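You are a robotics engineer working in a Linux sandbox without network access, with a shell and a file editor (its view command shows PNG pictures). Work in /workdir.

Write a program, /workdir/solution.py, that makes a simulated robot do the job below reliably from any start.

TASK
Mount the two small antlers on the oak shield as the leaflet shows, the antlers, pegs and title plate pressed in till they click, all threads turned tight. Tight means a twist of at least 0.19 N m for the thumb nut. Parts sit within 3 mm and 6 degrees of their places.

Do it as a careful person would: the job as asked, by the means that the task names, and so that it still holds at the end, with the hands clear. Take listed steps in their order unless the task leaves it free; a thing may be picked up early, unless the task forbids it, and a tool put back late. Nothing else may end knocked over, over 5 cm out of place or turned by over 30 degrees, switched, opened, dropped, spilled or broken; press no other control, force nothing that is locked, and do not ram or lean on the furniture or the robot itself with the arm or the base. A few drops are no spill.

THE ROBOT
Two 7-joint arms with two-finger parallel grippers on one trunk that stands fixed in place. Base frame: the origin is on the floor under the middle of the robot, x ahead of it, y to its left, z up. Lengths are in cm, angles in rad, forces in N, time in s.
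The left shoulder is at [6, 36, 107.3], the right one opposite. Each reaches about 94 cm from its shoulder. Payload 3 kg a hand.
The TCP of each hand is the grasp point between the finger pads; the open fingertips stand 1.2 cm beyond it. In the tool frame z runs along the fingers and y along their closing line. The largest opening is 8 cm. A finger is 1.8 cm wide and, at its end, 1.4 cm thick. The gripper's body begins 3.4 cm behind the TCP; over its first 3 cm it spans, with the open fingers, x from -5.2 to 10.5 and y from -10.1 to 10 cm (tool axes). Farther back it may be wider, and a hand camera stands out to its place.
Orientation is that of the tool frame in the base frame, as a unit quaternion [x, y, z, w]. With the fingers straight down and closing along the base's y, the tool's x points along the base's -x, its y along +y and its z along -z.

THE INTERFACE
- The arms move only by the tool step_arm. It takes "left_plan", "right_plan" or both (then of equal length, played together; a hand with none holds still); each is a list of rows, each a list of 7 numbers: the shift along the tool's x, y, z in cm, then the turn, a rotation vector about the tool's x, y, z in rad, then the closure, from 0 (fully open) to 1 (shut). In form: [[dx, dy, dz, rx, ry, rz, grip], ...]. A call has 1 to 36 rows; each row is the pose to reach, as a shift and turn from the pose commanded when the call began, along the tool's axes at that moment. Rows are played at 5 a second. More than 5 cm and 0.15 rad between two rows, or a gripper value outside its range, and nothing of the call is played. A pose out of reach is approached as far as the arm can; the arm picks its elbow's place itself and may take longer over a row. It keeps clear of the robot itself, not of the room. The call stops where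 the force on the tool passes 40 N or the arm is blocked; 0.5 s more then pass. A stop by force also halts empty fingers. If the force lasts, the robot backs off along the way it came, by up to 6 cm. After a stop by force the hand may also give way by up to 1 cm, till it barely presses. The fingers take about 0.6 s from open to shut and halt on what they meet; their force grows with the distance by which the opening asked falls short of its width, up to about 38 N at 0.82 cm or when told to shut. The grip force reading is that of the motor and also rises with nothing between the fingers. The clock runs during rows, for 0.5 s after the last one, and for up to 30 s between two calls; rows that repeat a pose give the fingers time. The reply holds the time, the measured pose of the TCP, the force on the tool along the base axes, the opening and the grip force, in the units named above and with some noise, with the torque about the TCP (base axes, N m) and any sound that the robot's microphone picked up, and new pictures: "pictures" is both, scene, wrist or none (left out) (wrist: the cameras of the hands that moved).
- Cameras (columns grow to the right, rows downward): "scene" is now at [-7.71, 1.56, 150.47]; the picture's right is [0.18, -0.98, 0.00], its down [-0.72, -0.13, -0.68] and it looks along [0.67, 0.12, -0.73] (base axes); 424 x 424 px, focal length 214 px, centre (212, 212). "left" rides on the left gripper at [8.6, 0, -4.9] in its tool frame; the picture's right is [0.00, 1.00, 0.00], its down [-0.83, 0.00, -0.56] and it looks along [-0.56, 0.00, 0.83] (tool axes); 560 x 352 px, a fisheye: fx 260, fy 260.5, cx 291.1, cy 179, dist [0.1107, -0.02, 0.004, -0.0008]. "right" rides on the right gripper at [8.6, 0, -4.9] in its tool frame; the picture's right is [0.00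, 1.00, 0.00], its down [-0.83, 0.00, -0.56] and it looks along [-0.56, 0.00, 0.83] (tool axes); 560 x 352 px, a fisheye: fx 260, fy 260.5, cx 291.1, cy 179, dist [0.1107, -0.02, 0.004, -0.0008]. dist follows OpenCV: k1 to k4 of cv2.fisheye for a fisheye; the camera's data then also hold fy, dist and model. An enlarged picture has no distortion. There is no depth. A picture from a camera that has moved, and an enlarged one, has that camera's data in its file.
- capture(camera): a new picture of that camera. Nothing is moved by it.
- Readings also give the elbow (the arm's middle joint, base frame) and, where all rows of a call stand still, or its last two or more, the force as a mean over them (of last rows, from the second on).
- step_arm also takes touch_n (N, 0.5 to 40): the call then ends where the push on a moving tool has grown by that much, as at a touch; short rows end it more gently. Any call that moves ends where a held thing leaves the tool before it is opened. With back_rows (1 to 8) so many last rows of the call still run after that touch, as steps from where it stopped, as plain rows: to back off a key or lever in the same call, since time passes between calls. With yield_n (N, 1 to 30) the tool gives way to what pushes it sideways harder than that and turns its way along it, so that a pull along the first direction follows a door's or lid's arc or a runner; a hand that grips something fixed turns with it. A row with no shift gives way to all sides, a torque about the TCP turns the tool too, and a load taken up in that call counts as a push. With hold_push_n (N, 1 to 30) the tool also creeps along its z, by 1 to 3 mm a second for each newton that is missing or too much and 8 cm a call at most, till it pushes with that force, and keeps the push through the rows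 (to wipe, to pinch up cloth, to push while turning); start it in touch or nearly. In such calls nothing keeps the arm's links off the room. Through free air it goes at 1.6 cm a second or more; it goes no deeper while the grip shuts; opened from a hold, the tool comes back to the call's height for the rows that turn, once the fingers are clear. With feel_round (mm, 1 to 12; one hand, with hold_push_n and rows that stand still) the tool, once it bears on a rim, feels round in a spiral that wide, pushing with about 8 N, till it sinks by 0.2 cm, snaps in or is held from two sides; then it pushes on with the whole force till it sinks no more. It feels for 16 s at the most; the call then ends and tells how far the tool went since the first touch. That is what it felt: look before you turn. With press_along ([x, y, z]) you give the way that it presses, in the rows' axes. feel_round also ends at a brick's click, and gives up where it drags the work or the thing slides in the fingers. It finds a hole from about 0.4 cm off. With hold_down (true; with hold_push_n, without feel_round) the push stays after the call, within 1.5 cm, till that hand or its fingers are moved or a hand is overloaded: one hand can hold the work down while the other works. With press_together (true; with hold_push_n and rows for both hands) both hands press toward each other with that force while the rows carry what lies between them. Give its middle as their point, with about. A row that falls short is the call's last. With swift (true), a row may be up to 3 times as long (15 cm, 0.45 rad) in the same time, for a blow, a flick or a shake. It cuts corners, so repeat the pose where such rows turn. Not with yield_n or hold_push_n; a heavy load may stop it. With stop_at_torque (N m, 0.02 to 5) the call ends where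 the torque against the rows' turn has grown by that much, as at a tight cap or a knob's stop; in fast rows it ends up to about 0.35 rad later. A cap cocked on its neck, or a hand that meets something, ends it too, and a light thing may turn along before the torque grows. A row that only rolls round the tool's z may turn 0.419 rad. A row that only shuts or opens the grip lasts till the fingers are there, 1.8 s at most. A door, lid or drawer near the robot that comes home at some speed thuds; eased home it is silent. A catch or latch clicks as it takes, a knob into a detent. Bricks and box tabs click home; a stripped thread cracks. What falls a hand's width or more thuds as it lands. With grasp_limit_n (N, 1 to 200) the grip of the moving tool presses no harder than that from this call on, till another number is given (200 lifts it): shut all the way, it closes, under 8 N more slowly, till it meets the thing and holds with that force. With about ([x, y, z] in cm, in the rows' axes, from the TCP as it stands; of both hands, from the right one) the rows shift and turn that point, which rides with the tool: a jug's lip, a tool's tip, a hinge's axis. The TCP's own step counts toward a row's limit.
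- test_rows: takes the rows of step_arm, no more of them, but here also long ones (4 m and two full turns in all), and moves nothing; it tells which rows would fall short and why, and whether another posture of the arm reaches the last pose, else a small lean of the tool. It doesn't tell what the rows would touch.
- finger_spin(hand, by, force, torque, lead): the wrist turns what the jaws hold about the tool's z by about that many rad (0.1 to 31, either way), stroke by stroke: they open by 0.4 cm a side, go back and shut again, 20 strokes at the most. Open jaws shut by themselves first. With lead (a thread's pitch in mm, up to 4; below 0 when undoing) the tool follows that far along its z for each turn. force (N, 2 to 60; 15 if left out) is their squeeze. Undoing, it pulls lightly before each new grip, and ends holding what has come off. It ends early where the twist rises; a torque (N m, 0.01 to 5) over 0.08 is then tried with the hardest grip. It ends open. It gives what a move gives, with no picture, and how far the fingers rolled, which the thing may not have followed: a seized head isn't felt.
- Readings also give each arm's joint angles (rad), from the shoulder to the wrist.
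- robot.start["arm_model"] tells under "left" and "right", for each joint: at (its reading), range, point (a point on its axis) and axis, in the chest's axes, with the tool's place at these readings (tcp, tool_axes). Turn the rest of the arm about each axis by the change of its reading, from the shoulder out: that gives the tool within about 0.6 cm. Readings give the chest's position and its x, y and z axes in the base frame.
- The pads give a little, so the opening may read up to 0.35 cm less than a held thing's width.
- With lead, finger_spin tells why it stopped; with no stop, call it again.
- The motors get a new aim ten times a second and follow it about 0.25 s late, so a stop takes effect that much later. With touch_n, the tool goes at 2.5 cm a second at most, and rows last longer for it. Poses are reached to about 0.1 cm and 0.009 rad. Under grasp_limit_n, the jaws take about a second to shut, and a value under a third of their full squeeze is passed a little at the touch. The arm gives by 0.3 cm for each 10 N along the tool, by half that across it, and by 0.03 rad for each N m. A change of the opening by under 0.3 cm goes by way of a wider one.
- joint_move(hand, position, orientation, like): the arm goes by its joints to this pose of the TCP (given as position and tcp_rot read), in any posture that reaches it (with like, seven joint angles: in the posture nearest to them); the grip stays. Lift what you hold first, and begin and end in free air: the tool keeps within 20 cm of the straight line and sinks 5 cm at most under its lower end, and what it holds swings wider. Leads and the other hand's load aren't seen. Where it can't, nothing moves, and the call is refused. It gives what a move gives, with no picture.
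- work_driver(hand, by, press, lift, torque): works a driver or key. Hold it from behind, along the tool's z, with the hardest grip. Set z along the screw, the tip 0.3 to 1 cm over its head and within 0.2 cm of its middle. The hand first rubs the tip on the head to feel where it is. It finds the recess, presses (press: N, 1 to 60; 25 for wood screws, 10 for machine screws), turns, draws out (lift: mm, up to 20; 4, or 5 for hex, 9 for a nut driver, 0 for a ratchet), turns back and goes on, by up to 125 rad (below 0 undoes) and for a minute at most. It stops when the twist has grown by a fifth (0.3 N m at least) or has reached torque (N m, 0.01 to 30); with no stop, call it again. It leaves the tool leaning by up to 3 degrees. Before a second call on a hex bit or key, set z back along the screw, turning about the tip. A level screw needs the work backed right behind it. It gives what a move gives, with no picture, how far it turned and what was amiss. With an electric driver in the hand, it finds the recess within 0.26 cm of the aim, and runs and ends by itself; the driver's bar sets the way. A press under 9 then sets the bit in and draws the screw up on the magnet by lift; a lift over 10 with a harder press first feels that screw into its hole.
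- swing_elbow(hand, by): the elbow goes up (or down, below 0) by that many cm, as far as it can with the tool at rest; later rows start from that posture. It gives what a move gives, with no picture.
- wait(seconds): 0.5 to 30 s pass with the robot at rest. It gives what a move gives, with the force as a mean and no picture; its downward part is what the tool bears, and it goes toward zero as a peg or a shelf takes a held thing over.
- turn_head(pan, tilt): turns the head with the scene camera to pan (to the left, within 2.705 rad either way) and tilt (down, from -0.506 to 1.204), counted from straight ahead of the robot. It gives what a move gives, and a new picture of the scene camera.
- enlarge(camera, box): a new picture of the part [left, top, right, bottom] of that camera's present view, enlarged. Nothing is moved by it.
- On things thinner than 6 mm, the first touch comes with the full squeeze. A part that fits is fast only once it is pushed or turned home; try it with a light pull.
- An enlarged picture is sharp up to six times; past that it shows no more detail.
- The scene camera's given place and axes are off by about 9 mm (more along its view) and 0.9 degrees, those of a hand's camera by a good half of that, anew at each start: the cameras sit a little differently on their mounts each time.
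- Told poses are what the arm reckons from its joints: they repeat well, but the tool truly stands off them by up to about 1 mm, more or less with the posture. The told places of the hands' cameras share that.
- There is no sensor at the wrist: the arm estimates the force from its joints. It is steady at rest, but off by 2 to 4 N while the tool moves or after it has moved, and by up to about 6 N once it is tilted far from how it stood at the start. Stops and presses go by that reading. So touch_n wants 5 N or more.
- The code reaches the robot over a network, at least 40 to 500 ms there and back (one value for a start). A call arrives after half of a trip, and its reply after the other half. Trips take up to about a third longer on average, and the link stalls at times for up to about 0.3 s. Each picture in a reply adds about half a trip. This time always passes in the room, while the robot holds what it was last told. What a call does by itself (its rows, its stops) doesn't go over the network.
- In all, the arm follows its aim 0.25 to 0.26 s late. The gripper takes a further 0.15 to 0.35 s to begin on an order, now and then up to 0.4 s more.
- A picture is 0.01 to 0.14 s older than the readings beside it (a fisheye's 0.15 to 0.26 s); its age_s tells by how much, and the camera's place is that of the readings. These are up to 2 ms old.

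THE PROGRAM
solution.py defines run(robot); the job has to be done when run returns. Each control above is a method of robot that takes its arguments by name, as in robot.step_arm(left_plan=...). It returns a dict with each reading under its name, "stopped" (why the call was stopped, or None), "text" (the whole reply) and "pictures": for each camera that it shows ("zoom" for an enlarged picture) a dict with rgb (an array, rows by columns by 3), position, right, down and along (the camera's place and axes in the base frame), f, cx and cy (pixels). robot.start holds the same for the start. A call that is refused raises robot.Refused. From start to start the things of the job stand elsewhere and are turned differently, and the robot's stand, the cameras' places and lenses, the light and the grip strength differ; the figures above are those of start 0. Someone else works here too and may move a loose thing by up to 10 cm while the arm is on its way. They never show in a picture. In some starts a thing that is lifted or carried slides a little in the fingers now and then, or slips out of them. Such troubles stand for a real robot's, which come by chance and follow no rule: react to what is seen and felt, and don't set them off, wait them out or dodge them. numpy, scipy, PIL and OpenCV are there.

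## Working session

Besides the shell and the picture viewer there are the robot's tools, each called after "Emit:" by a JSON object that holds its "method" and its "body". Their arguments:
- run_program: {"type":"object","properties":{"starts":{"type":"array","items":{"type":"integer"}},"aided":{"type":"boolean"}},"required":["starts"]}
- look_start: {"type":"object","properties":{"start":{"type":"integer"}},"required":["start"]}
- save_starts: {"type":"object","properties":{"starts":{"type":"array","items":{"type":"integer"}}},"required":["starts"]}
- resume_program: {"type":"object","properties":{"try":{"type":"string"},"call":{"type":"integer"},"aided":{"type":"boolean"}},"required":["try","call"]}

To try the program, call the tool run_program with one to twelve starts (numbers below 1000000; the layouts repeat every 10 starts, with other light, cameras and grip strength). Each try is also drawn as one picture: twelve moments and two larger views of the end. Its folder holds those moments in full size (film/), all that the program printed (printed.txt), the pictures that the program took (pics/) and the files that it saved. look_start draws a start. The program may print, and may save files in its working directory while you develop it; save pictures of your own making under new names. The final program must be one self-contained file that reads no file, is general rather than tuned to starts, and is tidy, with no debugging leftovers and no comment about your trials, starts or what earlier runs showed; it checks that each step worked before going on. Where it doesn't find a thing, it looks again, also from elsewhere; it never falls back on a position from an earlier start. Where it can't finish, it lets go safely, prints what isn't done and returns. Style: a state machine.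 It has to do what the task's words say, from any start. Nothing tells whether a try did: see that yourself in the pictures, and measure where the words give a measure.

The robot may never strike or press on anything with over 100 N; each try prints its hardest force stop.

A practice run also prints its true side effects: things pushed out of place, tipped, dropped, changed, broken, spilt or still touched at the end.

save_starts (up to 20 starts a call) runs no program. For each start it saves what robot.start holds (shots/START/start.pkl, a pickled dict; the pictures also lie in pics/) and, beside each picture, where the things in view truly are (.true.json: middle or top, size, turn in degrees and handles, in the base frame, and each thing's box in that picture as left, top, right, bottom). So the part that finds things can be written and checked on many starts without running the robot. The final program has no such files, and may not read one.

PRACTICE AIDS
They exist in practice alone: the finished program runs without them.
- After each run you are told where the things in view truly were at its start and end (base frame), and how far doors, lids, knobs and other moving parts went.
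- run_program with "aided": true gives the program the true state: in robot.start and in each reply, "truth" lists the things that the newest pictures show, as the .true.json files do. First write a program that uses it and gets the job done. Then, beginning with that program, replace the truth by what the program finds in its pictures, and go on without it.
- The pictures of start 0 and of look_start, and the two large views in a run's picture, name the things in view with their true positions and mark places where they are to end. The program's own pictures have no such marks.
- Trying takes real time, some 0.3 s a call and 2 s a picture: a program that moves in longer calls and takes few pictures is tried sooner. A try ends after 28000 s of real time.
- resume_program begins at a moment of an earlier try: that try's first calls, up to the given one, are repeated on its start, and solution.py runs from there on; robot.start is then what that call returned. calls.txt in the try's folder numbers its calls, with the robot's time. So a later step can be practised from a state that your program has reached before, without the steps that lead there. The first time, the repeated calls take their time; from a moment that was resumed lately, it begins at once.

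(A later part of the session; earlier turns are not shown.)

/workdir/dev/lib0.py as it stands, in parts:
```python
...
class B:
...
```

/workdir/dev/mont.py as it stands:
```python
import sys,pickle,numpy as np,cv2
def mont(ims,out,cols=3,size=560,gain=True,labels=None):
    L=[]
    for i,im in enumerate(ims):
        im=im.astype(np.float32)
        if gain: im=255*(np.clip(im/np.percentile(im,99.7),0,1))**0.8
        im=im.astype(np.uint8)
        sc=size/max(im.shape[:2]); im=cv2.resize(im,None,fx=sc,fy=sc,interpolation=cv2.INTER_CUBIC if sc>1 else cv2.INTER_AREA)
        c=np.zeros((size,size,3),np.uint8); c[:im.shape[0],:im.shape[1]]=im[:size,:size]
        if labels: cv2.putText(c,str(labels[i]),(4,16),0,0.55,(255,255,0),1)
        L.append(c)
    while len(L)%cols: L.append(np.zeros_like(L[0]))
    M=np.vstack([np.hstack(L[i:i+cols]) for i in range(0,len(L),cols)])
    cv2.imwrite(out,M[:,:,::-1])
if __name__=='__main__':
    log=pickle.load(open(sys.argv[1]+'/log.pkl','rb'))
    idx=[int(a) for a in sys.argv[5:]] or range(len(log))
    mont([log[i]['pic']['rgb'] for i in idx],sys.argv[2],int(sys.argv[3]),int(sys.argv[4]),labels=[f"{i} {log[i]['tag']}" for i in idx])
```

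View /workdir/pics/a.png

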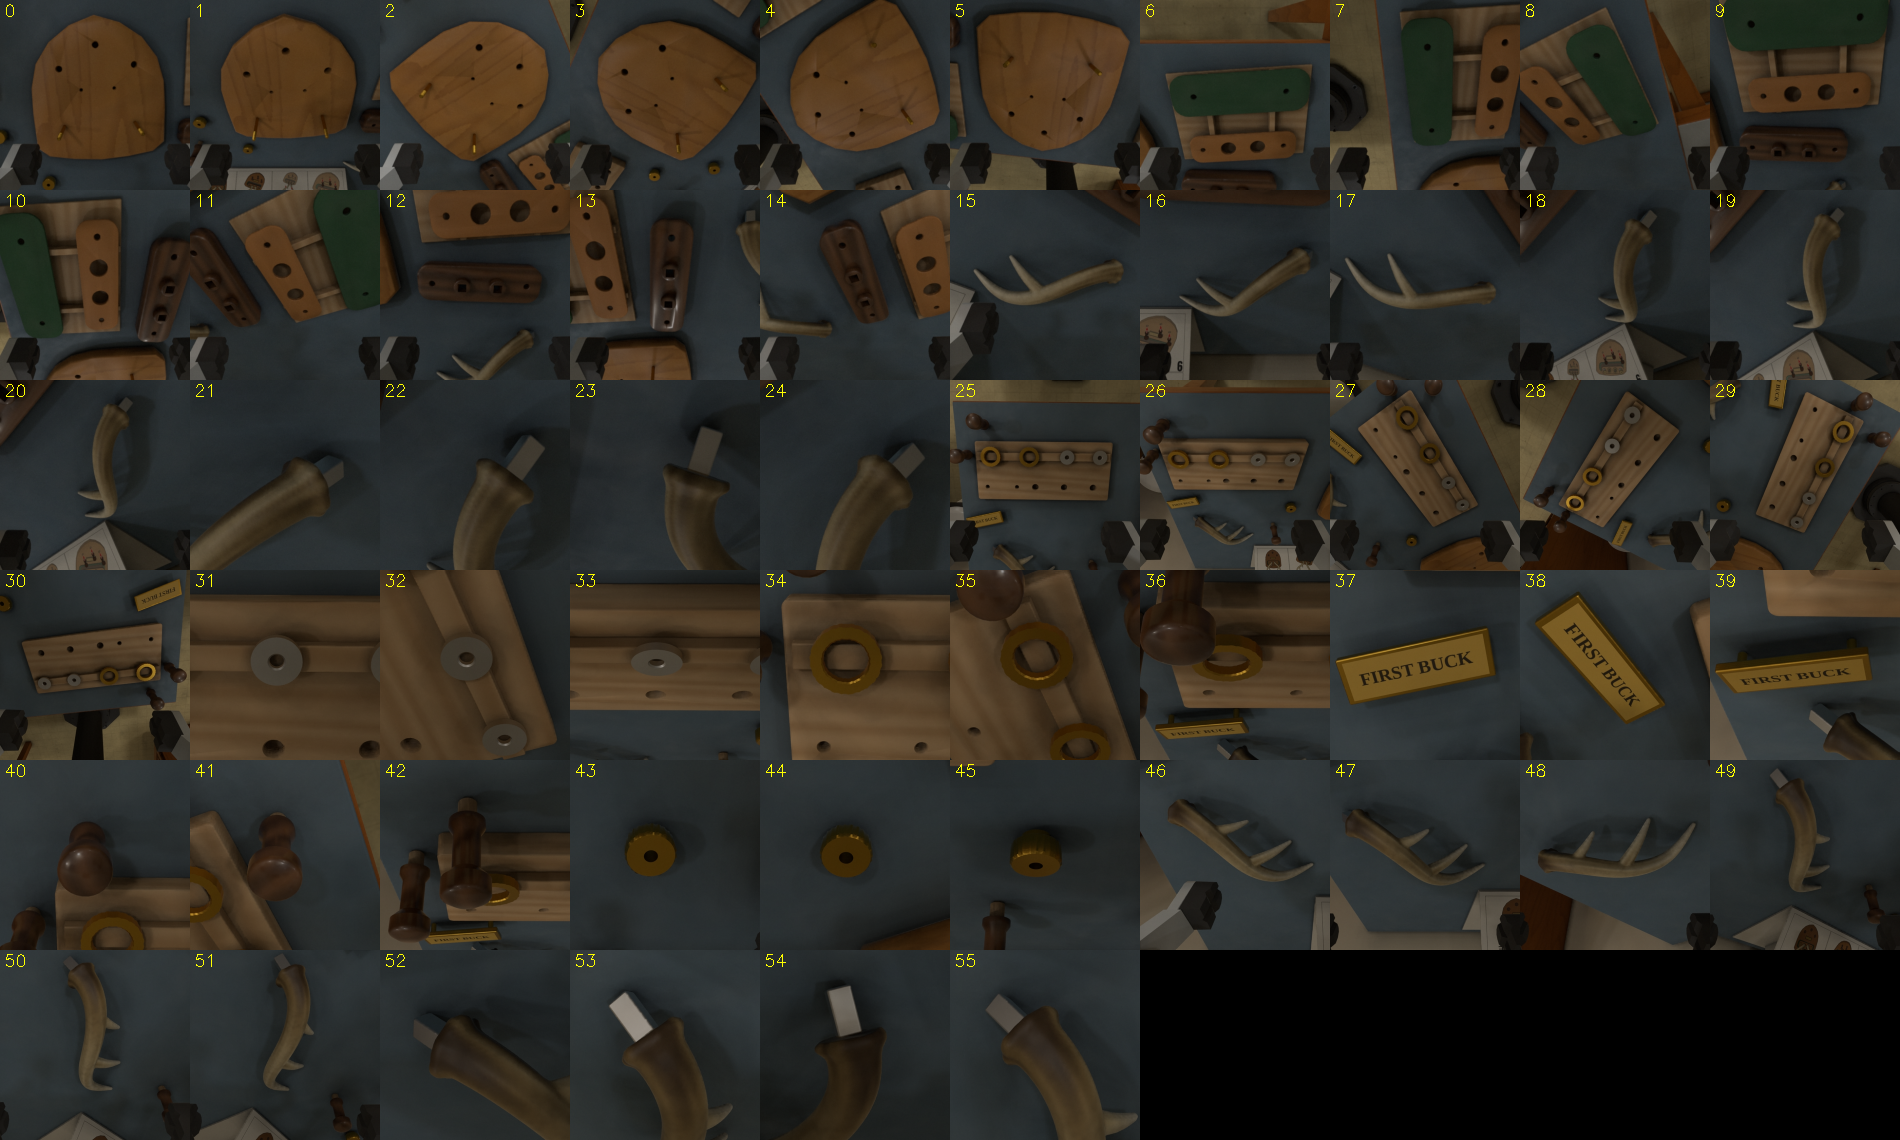

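```bash
cd /workdir; cat > dev/ba1.py <<'E'
import pickle,sys,numpy as np,cv2
from scipy.spatial.transform import Rotation as Rot
from scipy.optimize import least_squares
np.set_printoptions(precision=3,suppress=True,linewidth=150)
log=pickle.load(open('runs/007_start7/log.pkl','rb'))
for e in log[:15]+log[25:31]:
    p,R=e['pose']; z=e['pic']; print(e['hand'],p,R.T@(z['position']-p),z['f'],z['cx'],z['cy'],e['box'])
def cam(z): return np.array(z['position']),np.array([z['right'],z['down'],z['along']]).T
# dark holes
obs=[]
for i in range(6):
    z=log[i]['pic']; g=z['rgb'][:,:,0].astype(np.float32); g=cv2.GaussianBlur(g,(0,0),0.8)
    bg=cv2.medianBlur(z['rgb'][:,:,0],41).astype(np.float32)
    m=(g<0.6*bg)&(bg>70)
    n,lab,st,ce=cv2.connectedComponentsWithStats(m.astype(np.uint8))
    o,M=cam(z)
    for k in range(1,n):
        if 25<st[k,4]<500 and st[k,4]>0.6*st[k,2]*st[k,3]:
            u=ce[k]; d=M@np.array([(u[0]-z['cx'])/z['f'],(u[1]-z['cy'])/z['f'],1]); X=o+d*(75.4-o[2])/d[2]
            obs.append((i,u,X)); print(i,u,st[k,4],X)
E
python3 dev/ba1.py
```

```text
left [70.36 19.03 95.26] [ 8.587  0.07  -4.749] 494.4 280.0 281.1 [161, 49, 421, 308]
left [60.84 19.08 93.11] [ 8.611  0.081 -4.77 ] 493.9 280.0 282.3 [161, 48, 421, 308]
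left [68.03 16.25 94.87] [ 8.525  0.001 -4.753] 492.2 283.7 279.8 [159, 49, 420, 309]
left [67.95 21.85 94.92] [ 8.61   0.047 -4.761] 493.0 280.0 283.5 [161, 47, 421, 308]
left [70.31 20.41 95.14] [ 8.623 -0.002 -4.782] 493.0 280.0 281.1 [161, 48, 421, 309]
left [73.21 19.64 94.95] [ 8.566 -0.078 -4.778] 495.4 278.9 277.4 [162, 50, 421, 310]
left [58.35 44.18 90.62] [ 8.589  0.07  -4.771] 521.2 286.4 283.6 [164, 53, 413, 302]
left [59.67 46.97 90.46] [ 8.626  0.014 -4.79 ] 524.3 282.6 282.3 [166, 54, 414, 302]
left [57.64 38.73 89.51] [ 8.561  0.027 -4.782] 521.8 278.8 281.1 [167, 54, 416, 303]
left [67.29 44.6  90.65] [ 8.598  0.051 -4.775] 524.8 282.6 279.8 [166, 55, 414, 303]
left [68.72 47.41 90.47] [ 8.651 -0.005 -4.767] 522.7 282.6 283.6 [166, 53, 414, 302]
left [66.68 39.21 89.65] [ 8.549  0.013 -4.756] 524.8 280.2 281.0 [167, 55, 415, 302]
left [76.06 42.23 90.46] [ 8.583  0.065 -4.793] 521.8 281.2 281.0 [166, 54, 415, 303]
left [77.47 45.19 90.36] [ 8.64   0.011 -4.758] 524.0 280.0 282.3 [167, 54, 415, 302]
left [75.46 36.98 89.41] [ 8.548  0.02  -4.791] 521.8 281.2 281.0 [166, 54, 415, 303]
right [ 66.53 -12.43  96.32] [ 8.502 -0.013 -4.882] 455.0 281.2 280.9 [152, 40, 429, 317]
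right [ 57.08 -12.43  93.98] [ 8.548 -0.01  -4.858] 450.6 283.5 278.5 [150, 40, 429, 319]
right [ 64.27 -15.35  95.93] [ 8.569 -0.034 -4.866] 450.6 281.2 280.9 [151, 39, 430, 318]
right [64.24 -9.6  95.93] [ 8.539  0.03  -4.852] 450.8 278.8 282.2 [152, 39, 431, 317]
right [ 66.66 -13.98  96.18] [ 8.628 -0.061 -4.882] 453.0 284.7 279.8 [150, 40, 428, 318]
right [ 69.47 -13.    95.93] [ 8.668 -0.009 -4.871] 453.0 277.7 279.8 [153, 40, 431, 318]
0 [280.065 131.263] 308 [61.687 19.121 75.4  ]
0 [394.099 189.328] 262 [64.752 25.373 75.4  ]
0 [172.875 202.816] 288 [65.474 13.21  75.4  ]
0 [336.    258.681] 69 [68.595 22.27  75.4  ]
0 [238.545 264.455] 77 [68.92 16.77 75.4 ]
1 [281.201 148.69 ] 313 [61.826 19.171 75.4  ]
1 [404.662 205.903] 216 [64.898 25.405 75.4  ]
1 [166.255 217.809] 235 [65.616 13.26  75.4  ]
1 [337.744 265.651] 43 [68.736 22.316 75.4  ]
1 [238.922 270.588] 51 [69.094 16.812 75.4  ]
1 [412.961 540.294] 51 [104.286  32.63   75.4  ]
1 [429.085 554.447] 47 [107.792  34.95   75.4  ]
2 [291.701 139.39 ] 318 [65.27  12.842 75.4  ]
2 [410.96  195.957] 253 [61.495 18.73  75.4  ]
2 [273.5 231.5] 68 [68.714 16.42  75.4  ]
2 [329.491 304.906] 53 [68.407 21.9   75.4  ]
2 [412.574 312.503] 169 [64.568 24.962 75.4  ]
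2 [445.408 485.531] 49 [68.722 38.109 75.4  ]
2 [471.237 517.962] 451 [68.49  41.878 75.4  ]
2 [511.115 551.192] 26 [67.401 46.564 75.4  ]
3 [271.787 142.066] 347 [65.273 25.324 75.4  ]
3 [160.679 211.899] 296 [62.185 19.04  75.4  ]
3 [300.603 231.09 ] 78 [69.103 22.195 75.4  ]
3 [252.853 310.397] 68 [69.413 16.687 75.4  ]
3 [172.023 327.889] 217 [65.979 13.124 75.4  ]
3 [ 81.894 553.318] 66 [69.16  -7.241 75.4  ]
4 [165.777 220.254] 283 [65.474 24.956 75.4  ]
4 [253.35  242.675] 80 [69.301 21.816 75.4  ]
4 [298.653 324.053] 75 [69.61  16.324 75.4  ]
4 [420.231 322.769] 39 [76.1   13.436 75.4  ]
4 [170.615 338.077] 234 [62.375 18.663 75.4  ]
4 [271.126 394.821] 207 [66.18  12.772 75.4  ]
4 [406.136 553.136] 169 [69.436 -2.136 75.4  ]
5 [411.609 188.783] 46 [75.862 13.123 75.4  ]
5 [239.953 284.438] 64 [69.062 21.452 75.4  ]
5 [335.671 292.592] 76 [69.364 15.95  75.4  ]
5 [180.839 335.61 ] 205 [65.229 24.564 75.4  ]
5 [382.389 351.048] 208 [65.967 12.426 75.4  ]
5 [277.033 390.768] 181 [62.175 18.311 75.4  ]
```

```bash
cd /workdir; cat > dev/s1_base.py <<'E'
import numpy as np
import cv2
from scipy.optimize import least_squares
from scipy.spatial.transform import Rotation

# ---------------------------------------------------------------- geometry

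UP = np.array([0.0, 0.0, 1.0])
DOWN = np.diag([-1.0, 1.0, -1.0])


def unit(v):
    v = np.asarray(v, float)
    return v / np.maximum(np.linalg.norm(v, axis=-1, keepdims=True), 1e-12)


def rot(x=0.0, y=0.0, z=0.0):
    return cv2.Rodrigues(np.array([x, y, z], float))[0]


def rotvec(R):
    return Rotation.from_matrix(R).as_rotvec()


def frame(p=(0, 0, 0), R=np.eye(3)):
    T = np.eye(4)
    T[:3, :3], T[:3, 3] = R, p
    return T


def flat(x, y, z, yaw=0.0):
    return frame((x, y, z), rot(z=yaw))


def twist(v):
    return frame(v[:3], rot(*v[3:]))


def inv(T):
    return frame(-T[:3, :3].T @ T[:3, 3], T[:3, :3].T)


def apply(T, P):
    return np.asarray(P, float) @ T[:3, :3].T + T[:3, 3]


def shifted(T, d):
    return frame(T[:3, 3] + np.asarray(d, float), T[:3, :3])


def yaw_of(T):
    return float(np.arctan2(T[1, 0], T[0, 0]))


def tilt_of(T):
    return float(np.arccos(np.clip(T[2, 2], -1, 1)))


def wrap(a):
    return (a + np.pi) % (2 * np.pi) - np.pi


def swing(a, b):
    """The smallest rotation that takes direction a to direction b."""
    axis = np.cross(a, b)
    return rot(*(unit(axis) * np.arctan2(np.linalg.norm(axis), np.dot(a, b))))


def gap(A, B):
    """Distance and angle between two poses."""
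    return np.linalg.norm(A[:3, 3] - B[:3, 3]), np.linalg.norm(rotvec(A[:3, :3].T @ B[:3, :3]))

E
cat > dev/cal7.py <<'E'
import sys; sys.path.insert(0,'dev')
from s1_base import *
import pickle
np.set_printoptions(precision=3,suppress=True,linewidth=150)
log=pickle.load(open('runs/007_start7/log.pkl','rb'))
def told(z): return frame(z['position'],Rotation.from_matrix(np.array([z['right'],z['down'],z['along']]).T).as_matrix())
CAL={'left':np.eye(4),'right':np.eye(4)}
def proj(i,X,cal=None):
    z=log[i]['pic']; T=told(z)@(CAL[log[i]['hand']] if cal is None else cal); v=apply(inv(T),X)
    return v[...,:2]/v[...,2:]*z['f']+[z['cx'],z['cy']]
def feat(i):
    e=log[i]
    if 'feat' not in e:
        a=e['pic']['rgb'].astype(np.float32)
        e['feat']=cv2.GaussianBlur(a@np.array([[.33,.33,.33],[.7,0,-.7],[-.5,1,-.5]],np.float32).T,(0,0),0.8)
    return e['feat']
def edges(i,uv,n,L):
    s=np.arange(-L-1,L+1.01,0.5); t=n[:,::-1]*[1,-1]
    pr=0
    for k in (-1.5,0,1.5):
        q=(uv+k*t)[:,None]+s[None,:,None]*n[:,None]
        pr=pr+cv2.remap(feat(i),q[...,0].astype(np.float32),q[...,1].astype(np.float32),cv2.INTER_LINEAR,borderMode=cv2.BORDER_REPLICATE)
    g=np.linalg.norm(pr[:,2:]-pr[:,:-2],axis=2)/3; s=s[1:-1]
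    k=np.clip(np.argmax(g*np.exp(-0.5*(s/L)**2),1),1,len(s)-2); a=np.arange(len(uv))
    d=np.clip(0.5*(g[a,k-1]-g[a,k+1])/np.minimum(g[a,k-1]-2*g[a,k]+g[a,k+1],-1e-6),-1,1)
    return s[k]+0.5*d,g[a,k]
def circ(c,r,n=40):
    a=np.arange(n)*2*np.pi/n; e=np.c_[np.cos(a),np.sin(a),0*a]
    return c+r*e,np.c_[-np.sin(a),np.cos(a),0*a]
def fitgen(views,model,x0,Ls=(6,4,2.5,2),cal=False,verbose=True):
    x=np.array(x0,float)
    def cl(x): return twist(x[-6:]) if cal else None
    for L in Ls:
        obs=[]
        for i in views:
            P,T=model(x,i); uv=proj(i,P,cl(x)); t=unit(proj(i,P+0.01*T,cl(x))-uv); n=t[:,::-1]*[1,-1]
            d,g=edges(i,uv,n,L); ok=(g>1.0)&(uv>3).all(1)&(uv<556).all(1)
            obs.append((i,uv+d[:,None]*n,n,ok))
        def res(x): return np.concatenate([(((proj(i,model(x,i)[0],cl(x))-u)*n).sum(1))*ok for i,u,n,ok in obs])
        r=least_squares(res,x,loss='cauchy',f_scale=0.5); x=r.x
    if verbose: print('med res',np.median(abs(r.fun[r.fun!=0])),[round(float(np.median(abs(a))),2) for a in np.split(r.fun,len(views))])
    return x
def ortho(i,c,half,z,yaw=0,res=0.03):
    g=np.arange(-half,half,res); A,Bq=np.meshgrid(g,g[::-1])
    P=apply(flat(c[0],c[1],z,yaw),np.stack([A,Bq,0*A],-1)); uv=proj(i,P).astype(np.float32)
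    return cv2.remap(log[i]['pic']['rgb'],uv[...,0],uv[...,1],cv2.INTER_CUBIC)
if __name__=='__main__':
    H=np.array([[62,18.8,75.4],[65,25,75.4],[65.7,12.9,75.4],[68.9,21.9,75.4],[69.2,16.4,75.4]])
    O={0:[[280.065,131.263],[394.099,189.328],[172.875,202.816],[336,258.681],[238.545,264.455]],
       1:[[281.201,148.69],[404.662,205.903],[166.255,217.809],[337.744,265.651],[238.922,270.588]],
       2:[[410.96,195.957],[412.574,312.503],[291.701,139.39],[329.491,304.906],[273.5,231.5]],
       3:[[160.679,211.899],[271.787,142.066],[172.023,327.889],[300.603,231.09],[252.853,310.397]],
       4:[[170.615,338.077],[165.777,220.254],[271.126,394.821],[253.35,242.675],[298.653,324.053]],
       5:[[277.033,390.768],[180.839,335.61],[382.389,351.048],[239.953,284.438],[335.671,292.592]]}
    r=least_squares(lambda x:np.concatenate([(proj(i,x[:15].reshape(5,3),twist(x[15:]))-O[i]).ravel() for i in O]),np.r_[H.ravel(),np.zeros(6)])
    print(r.x[:15].reshape(5,3),r.x[15:],r.fun.std())
    def model(x,i):
        L=[circ(x[3*k:3*k+3],x[15+(k>2)]) for k in range(5)]; return np.vstack([l[0] for l in L]),np.vstack([l[1] for l in L])
    x=fitgen(range(6),model,np.r_[r.x[:15],0.5,0.27,r.x[15:]],Ls=(3,2,2),cal=True); print(x[:15].reshape(5,3),x[15:17],x[17:]*[1,1,1,57.3,57.3,57.3])
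    CAL['left']=twist(x[17:])
    # right camera on the washers and collars
    C=np.array([[63.1,-2.5,76.7],[63.1,-8.3,76.7],[63.1,-15,76.9],[63.1,-21.8,76.9]])
    def model(x,i):
        L=[circ(x[3*k:3*k+3],x[12+(k>1)]) for k in range(4)]+[circ(x[3*k:3*k+3],x[14+(k>1)]) for k in range(4)]; return np.vstack([l[0] for l in L]),np.vstack([l[1] for l in L])
    x=fitgen(range(25,31),model,np.r_[C.ravel(),1.25,1.75,0.35,1.15,np.zeros(6)],Ls=(10,8,6,5,4,3,3,2,2),cal=True); print(x[:12].reshape(4,3),x[12:16],x[16:]*[1,1,1,57.3,57.3,57.3])
    CAL['right']=twist(x[16:])
    pickle.dump(CAL,open('dev/cal7.pkl','wb'))
else:
    CAL.update(pickle.load(open('dev/cal7.pkl','rb')))
E
python3 dev/cal7.py
```

```text
[[61.802 18.685 75.719]
 [64.935 25.052 75.725]
 [65.644 12.686 75.724]
 [68.823 21.882 75.767]
 [69.131 16.302 75.791]] [-0.79   0.365 -0.697  0.002  0.012  0.004] 0.3066758108631355
med res 0.41574831654876476 [0.44, 0.59, 0.64, 0.34, 0.27, 0.27]
[[61.649 18.656 75.885]
 [64.828 25.15  75.921]
 [65.588 12.553 75.887]
 [68.799 21.926 75.876]
 [69.129 16.253 75.891]] [0.533 0.263] [-0.743  0.342 -1.356  0.03   0.592  0.055]
med res 0.5150344533153246 [0.48, 0.6, 0.51, 0.47, 0.53, 0.48]
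[[ 63.51   -2.771  76.575]
 [ 63.387  -8.44   76.55 ]
 [ 63.414 -14.701  76.805]
 [ 63.193 -21.318  76.884]] [1.227 1.4   0.34  1.4  ] [ 0.83   0.295  0.736 -0.189 -1.096  0.592]
```

```bash
cd /workdir; cat > dev/cal7b.py <<'E'
import sys; sys.path.insert(0,'dev')
from cal7 import *
from mont import mont
import cal7
CAL['left']=twist([-0.7,0.35,-0.6,0,0.01,0.002])
S=np.array([[61.802,18.685,75.7],[64.935,25.052,75.7],[65.644,12.686,75.7],[68.823,21.882,75.7],[69.131,16.302,75.7]])
P=np.vstack([S,apply(flat(59.7,44.1,76.1,np.radians(-87)),[[6.2,0,0],[-6.2,0,0]]),apply(flat(68.7,44.6,76.0,np.radians(-87)),[[6.2,0,0],[-6.2,0,0],[2.2,0,0],[-2.2,0,0]])])
R=[.5,.5,.5,.26,.26,.38,.38,.38,.38,1.15,1.15]
ims=[]
for i in [0,2,5,6,7,8,9,10,12]:
    im=np.clip(log[i]['pic']['rgb']*2.,0,255).astype(np.uint8)
    for c,r in zip(P,R):
        for u in proj(i,circ(c,r,12)[0]): cv2.circle(im,tuple(int(a) for a in np.round(u)),0,(0,255,255),-1)
    ims.append(im)
mont(ims,'pics/a.png',3,560,gain=False)
E
python3 dev/cal7b.py
```

```text
(no output)
```

View /workdir/pics/a.png

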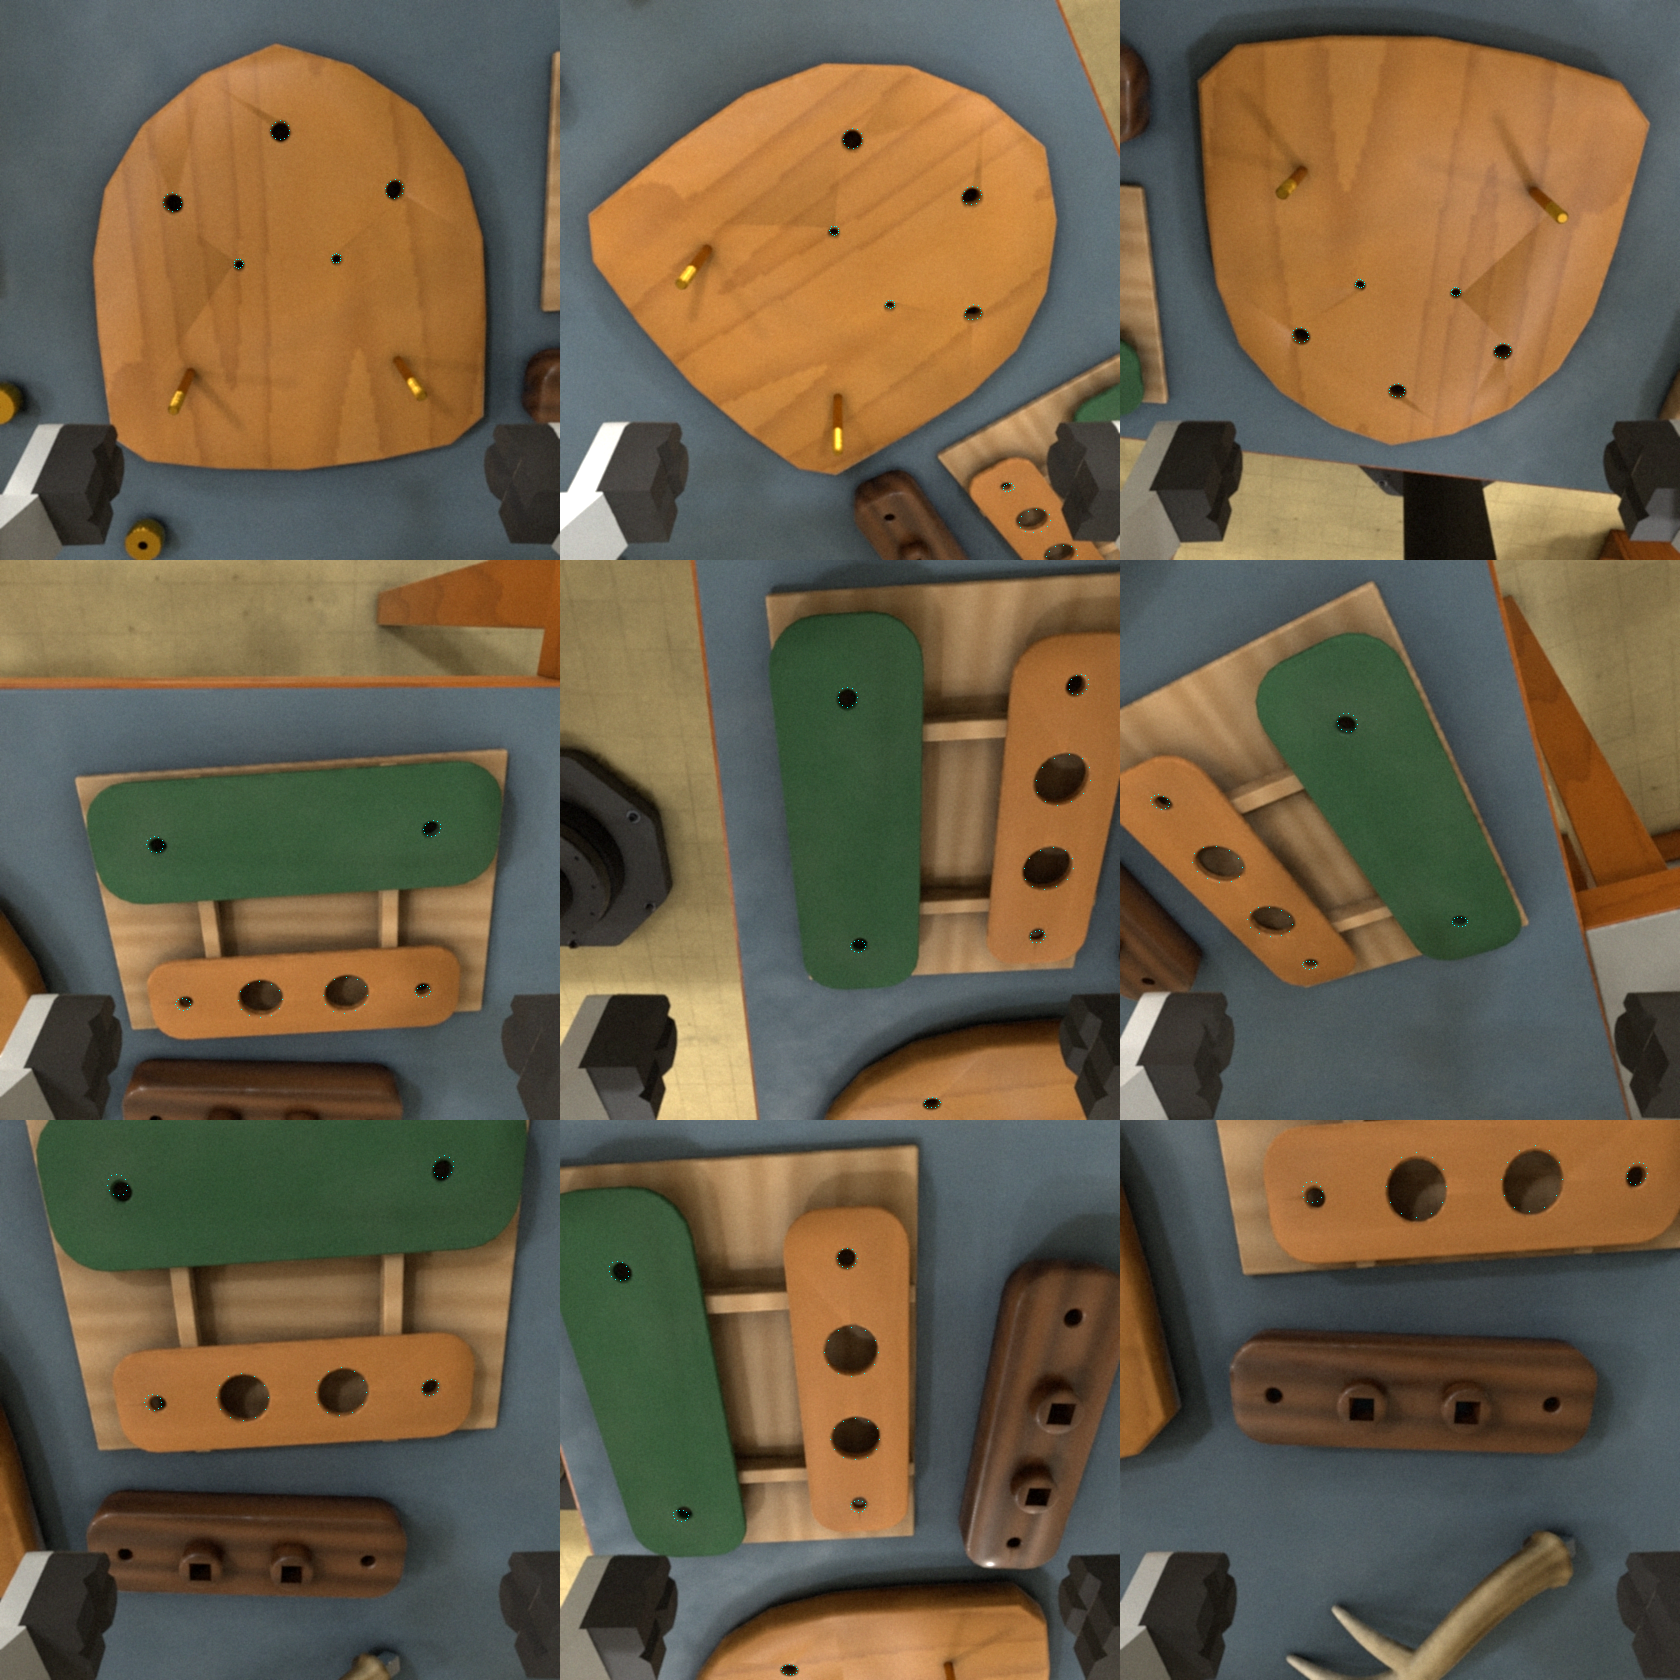

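```bash
cd /workdir; cat > dev/cal7c.py <<'E'
import sys; sys.path.insert(0,'dev')
from cal7 import *
import cal7
CAL['left']=twist([-0.7,0.35,-0.6,0,0.01,0.002])
S=np.array([[61.802,18.685,75.7],[64.935,25.052,75.7],[65.644,12.686,75.7],[68.823,21.882,75.7],[69.131,16.302,75.7]])
P=np.vstack([S,apply(flat(59.7,44.1,76.1,np.radians(-87)),[[6.2,0,0],[-6.2,0,0]]),apply(flat(68.7,44.6,76.0,np.radians(-87)),[[6.2,0,0],[-6.2,0,0],[2.2,0,0],[-2.2,0,0]])])
R=np.array([.5,.5,.5,.26,.26,.42,.42,.38,.38,1.15,1.15])
vis={i:range(5) for i in range(6)}; vis.update({i:range(5,11) for i in range(6,12)}); vis[12]=range(7,11); vis[13]=[7,8,9,10]
def pj(i,X,x,mode):
    z=log[i]['pic']; v=apply(inv(told(z)@twist(x[44:50])),X); q=v[...,:2]/v[...,2:]
    if mode>=2: q=q*(1+x[50]+(x[51]*(q**2).sum(-1,keepdims=True) if mode==3 else 0))
    return q*z['f']+[z['cx']-(0.5 if mode>=1 else 0),z['cy']-(0.5 if mode>=1 else 0)]
for mode in (0,1,2,3):
    x=np.r_[P.ravel(),R,-0.7,0.35,-0.6,0,0.01,0.002,0,0]
    def pts(x,i):
        L=[circ(x[3*k:3*k+3],x[33+k],30) for k in vis[i]]; return np.vstack([l[0] for l in L]),np.vstack([l[1] for l in L])
    for L in (6,5,4,3,2,2):
        obs=[]
        for i in vis:
            Q,T=pts(x,i); uv=pj(i,Q,x,mode); t=unit(pj(i,Q+.01*T,x,mode)-uv); n=t[:,::-1]*[1,-1]
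            d,g=edges(i,uv,n,L); obs.append((i,uv+d[:,None]*n,n,(g>1.5)&(uv>3).all(1)&(uv<556).all(1)))
        res=lambda x:np.concatenate([((pj(i,pts(x,i)[0],x,mode)-u)*n).sum(1)*ok for i,u,n,ok in obs]+[x[50:]*1e-3])
        r=least_squares(res,x,loss='cauchy',f_scale=0.5,x_scale='jac'); x=r.x
    print(mode,np.median(abs(r.fun[r.fun!=0])),r.cost,x[44:50]*[1,1,1,57.3,57.3,57.3],x[50:])
    if mode in(1,3):
        Q=x[:33].reshape(-1,3); print(np.c_[Q,x[33:44]]); print([round(np.linalg.norm(Q[a]-Q[b]),3) for a,b in[(0,1),(0,2),(1,2),(3,4),(5,6),(7,8),(9,10)]])
        print([round(float(np.median(abs(((pj(i,pts(x,i)[0],x,mode)-u)*n).sum(1)[ok]))),2) for i,u,n,ok in obs])
E
python3 dev/cal7c.py
```

```text
0 0.28425979267945595 142.7910855187683 [-0.564  0.18  -0.818 -0.284  0.272 -0.043] [0. 0.]
1 0.29517324917579624 144.11413995178552 [-0.566  0.173 -0.809 -0.24   0.226 -0.046] [0. 0.]
[[61.793 18.666 75.885  0.52 ]
 [64.919 25.04  75.932  0.522]
 [65.669 12.673 75.899  0.528]
 [68.822 21.88  75.812  0.24 ]
 [69.149 16.303 75.895  0.269]
 [60.106 37.936 75.963  0.379]
 [59.367 50.324 75.941  0.367]
 [69.1   38.494 75.843  0.365]
 [68.349 50.868 75.851  0.363]
 [68.851 42.429 75.854  1.151]
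 [68.583 46.917 75.849  1.152]]
[np.float64(7.099), np.float64(7.137), np.float64(12.39), np.float64(5.587), np.float64(12.411), np.float64(12.397), np.float64(4.496)]
[0.44, 0.78, 0.5, 0.3, 0.31, 0.26, 0.2, 0.23, 0.23, 0.37, 0.3, 0.22, 0.26, 0.23]
2 0.29029743191635654 143.62097636199866 [-0.567  0.195 -0.72  -0.196  0.227 -0.046] [-0.004  0.   ]
3 0.28628337194425457 143.47192044988537 [-0.563  0.192 -0.67  -0.202  0.219 -0.049] [-0.006 -0.004]
[[61.788 18.666 75.893  0.521]
 [64.913 25.044 75.931  0.522]
 [65.664 12.666 75.9    0.528]
 [68.819 21.881 75.811  0.242]
 [69.147 16.301 75.891  0.269]
 [60.109 37.94  75.973  0.378]
 [59.367 50.323 75.949  0.367]
 [69.101 38.496 75.852  0.365]
 [68.349 50.869 75.86   0.362]
 [68.853 42.428 75.861  1.152]
 [68.584 46.915 75.856  1.153]]
[np.float64(7.102), np.float64(7.143), np.float64(12.401), np.float64(5.59), np.float64(12.405), np.float64(12.396), np.float64(4.495)]
[0.44, 0.77, 0.49, 0.27, 0.29, 0.27, 0.22, 0.22, 0.22, 0.38, 0.3, 0.21, 0.26, 0.21]
```

```bash
cd /workdir; sed -i "s/\*z\['f'\]+\[z\['cx'\],z\['cy'\]\]/*z['f']+[z['cx']-.5,z['cy']-.5]/" dev/cal7.py; cat > dev/m1.py <<'E'
import sys; sys.path.insert(0,'dev')
from cal7 import *
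from mont import mont
CAL['left']=twist(np.array([-0.566,0.173,-0.809,-0.24,0.226,-0.046])/[1,1,1,57.3,57.3,57.3])
def cat(L): return np.vstack([l[0] for l in L]),np.vstack([l[1] for l in L])
# right camera
C=np.array([[63.1,-2.5,76.7],[63.1,-8.3,76.7],[63.1,-15,76.9],[63.1,-21.8,76.9]])
def model(x,i):
    ks=range(4) if i<31 else ([1] if i<34 else [3])
    Q=[np.array([x[0]+x[1]*(c[1]+12),c[1]+x[2],c[2]+x[3]]) for c in C]
    return cat([circ(Q[k],x[4+(k>1)]) for k in ks]+[circ(Q[k],x[6+(k>1)]) for k in ks])
x=fitgen(range(25,31),model,np.r_[63.3,0,0,0,1.25,1.75,0.35,1.12,0.83,0.295,0.4,-0.003,-0.015,0.01],Ls=(8,6,5,4,3,3,2,2),cal=True); print(x[:8],x[8:]*[1,1,1,57.3,57.3,57.3])
CAL['right']=twist(x[8:]); pickle.dump(CAL,open('dev/cal7.pkl','wb'))
for name,vs,c,r0,r1 in [('washer',[31,32,33],C[1],1.25,.35),('collar',[34,35],C[3],1.75,1.12),('nut',[43,44,45],[78,1.1,75.6],1.2,.33)]:
    x=fitgen(vs,lambda x,i:cat([circ(x[:3],x[3]),circ(x[:3],x[4])]),np.r_[c,r0,r1],Ls=(14,10,8,6,4,3,2)); print(name,x)
def grid(im,half,res,step=1):
    im=np.clip(im*2.2,0,255).astype(np.uint8)
    for a in np.arange(-int(half),int(half)+.1,step):
        for b in np.arange(-int(half),int(half)+.1,step):
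            cv2.circle(im,(int(round((a+half)/res)),int(round((half-b)/res))-1),1 if a and b else 2,(0,255,255),-1)
    return im
if __name__=='__main__':
    mid=(np.array([68.822,21.88])+[69.149,16.303])/2; yaw=np.arctan2(16.303-21.88,69.149-68.822)
    print(mid,np.degrees(yaw))
    ims=[grid(ortho(0,mid,14,75.9,yaw,0.04),14,0.04),grid(ortho(5,mid,14,75.9,yaw,0.04),14,0.04)]
    ims+=[grid(ortho(12,[77.5,42.3],9,76.5,np.radians(-92),18/700),9,18/700),grid(ortho(12,[77.5,42.3],4,77.35,np.radians(-92),8/700),4,8/700,.5)]
    ims+=[grid(ortho(25,[65.9,-12.5],14,75.5,np.radians(-90),.04),14,.04),grid(ortho(37,[75.8,-24.1],4,75.7,np.radians(-77),8/700),4,8/700,.5)]
    mont(ims,'pics/a.png',3,640,gain=False)
E
python3 dev/m1.py
```

```text
med res 0.36065740909565647 [0.38, 0.4, 0.48, 0.32, 0.33, 0.3]
[63.243  0.016 -0.076 -0.119  1.254  1.74   0.348  1.141] [ 0.646  0.391  0.135  0.056 -0.753  0.324]
med res 0.4766853139985727 [0.25, 0.77, 0.34]
washer [63.245 -8.305 76.706  1.249  0.333]
med res 0.8841734808192632 [0.66, 1.45]
collar [ 63.202 -21.819  76.751   1.736   1.102]
med res 0.12838724978957763 [0.11, 0.09, 0.0]
nut [78.006  0.907 75.759  1.133  0.327]
[68.986 19.091] -86.64437985980989
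```

View /workdir/pics/a.png

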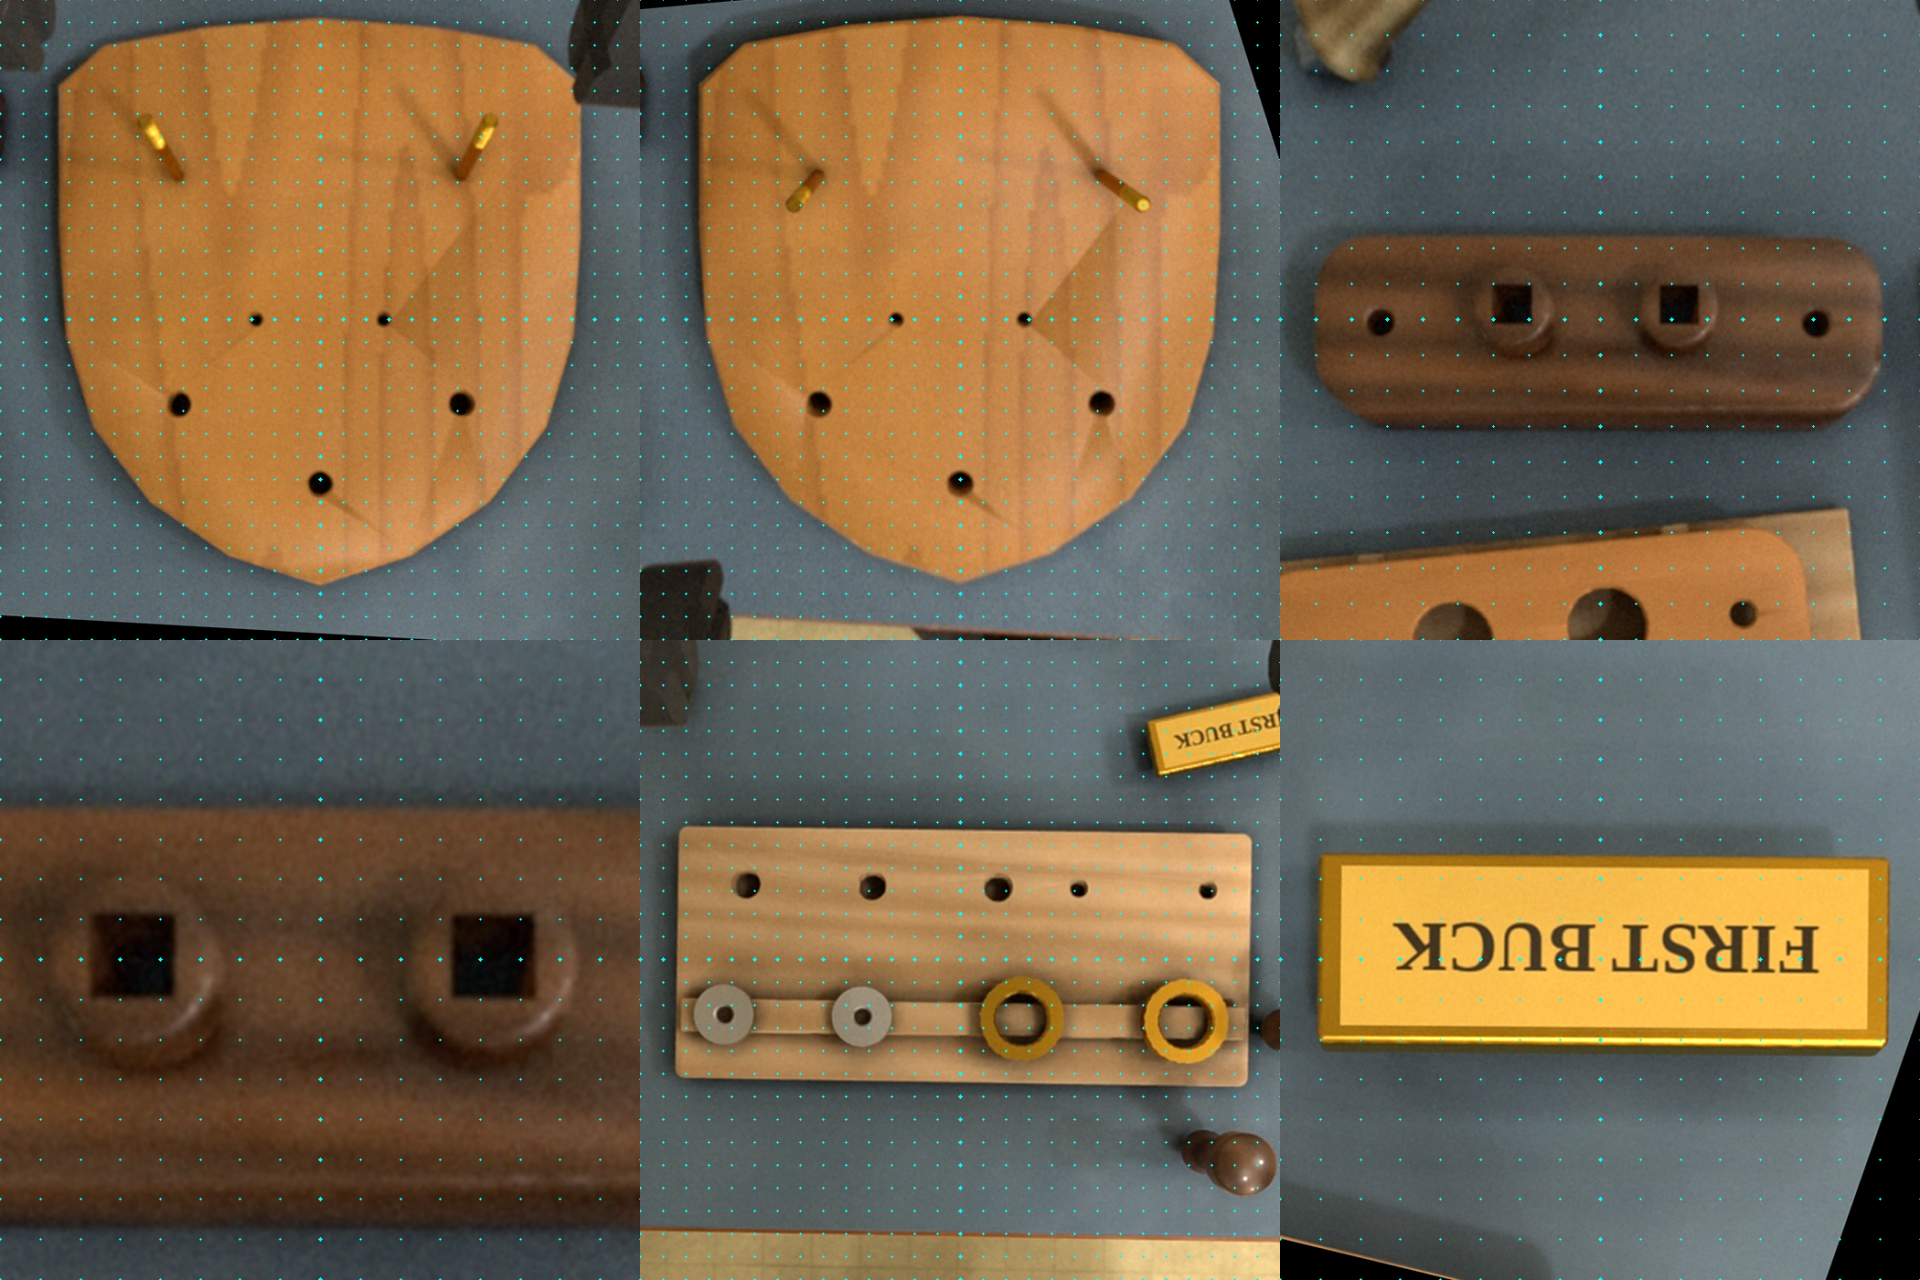

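```bash
cd /workdir; cat > dev/m2.py <<'E'
import sys; sys.path.insert(0,'dev')
from cal7 import *
from mont import mont
ims=[]
for i in [22,23,21,53,54,55,39,42,45]:
    im=log[i]['pic']['rgb'].astype(np.float32); im=(255*np.clip(im/np.percentile(im,99.9),0,1)**0.7).astype(np.uint8)
    for a in range(0,560,50):
        for b in range(0,560,50): cv2.circle(im,(a,b),1 if (a%100 or b%100) else 2,(255,0,0),-1)
    ims.append(im)
mont(ims,'pics/a.png',3,560,gain=False)
E
python3 dev/m2.py
```

```text
(no output)
```

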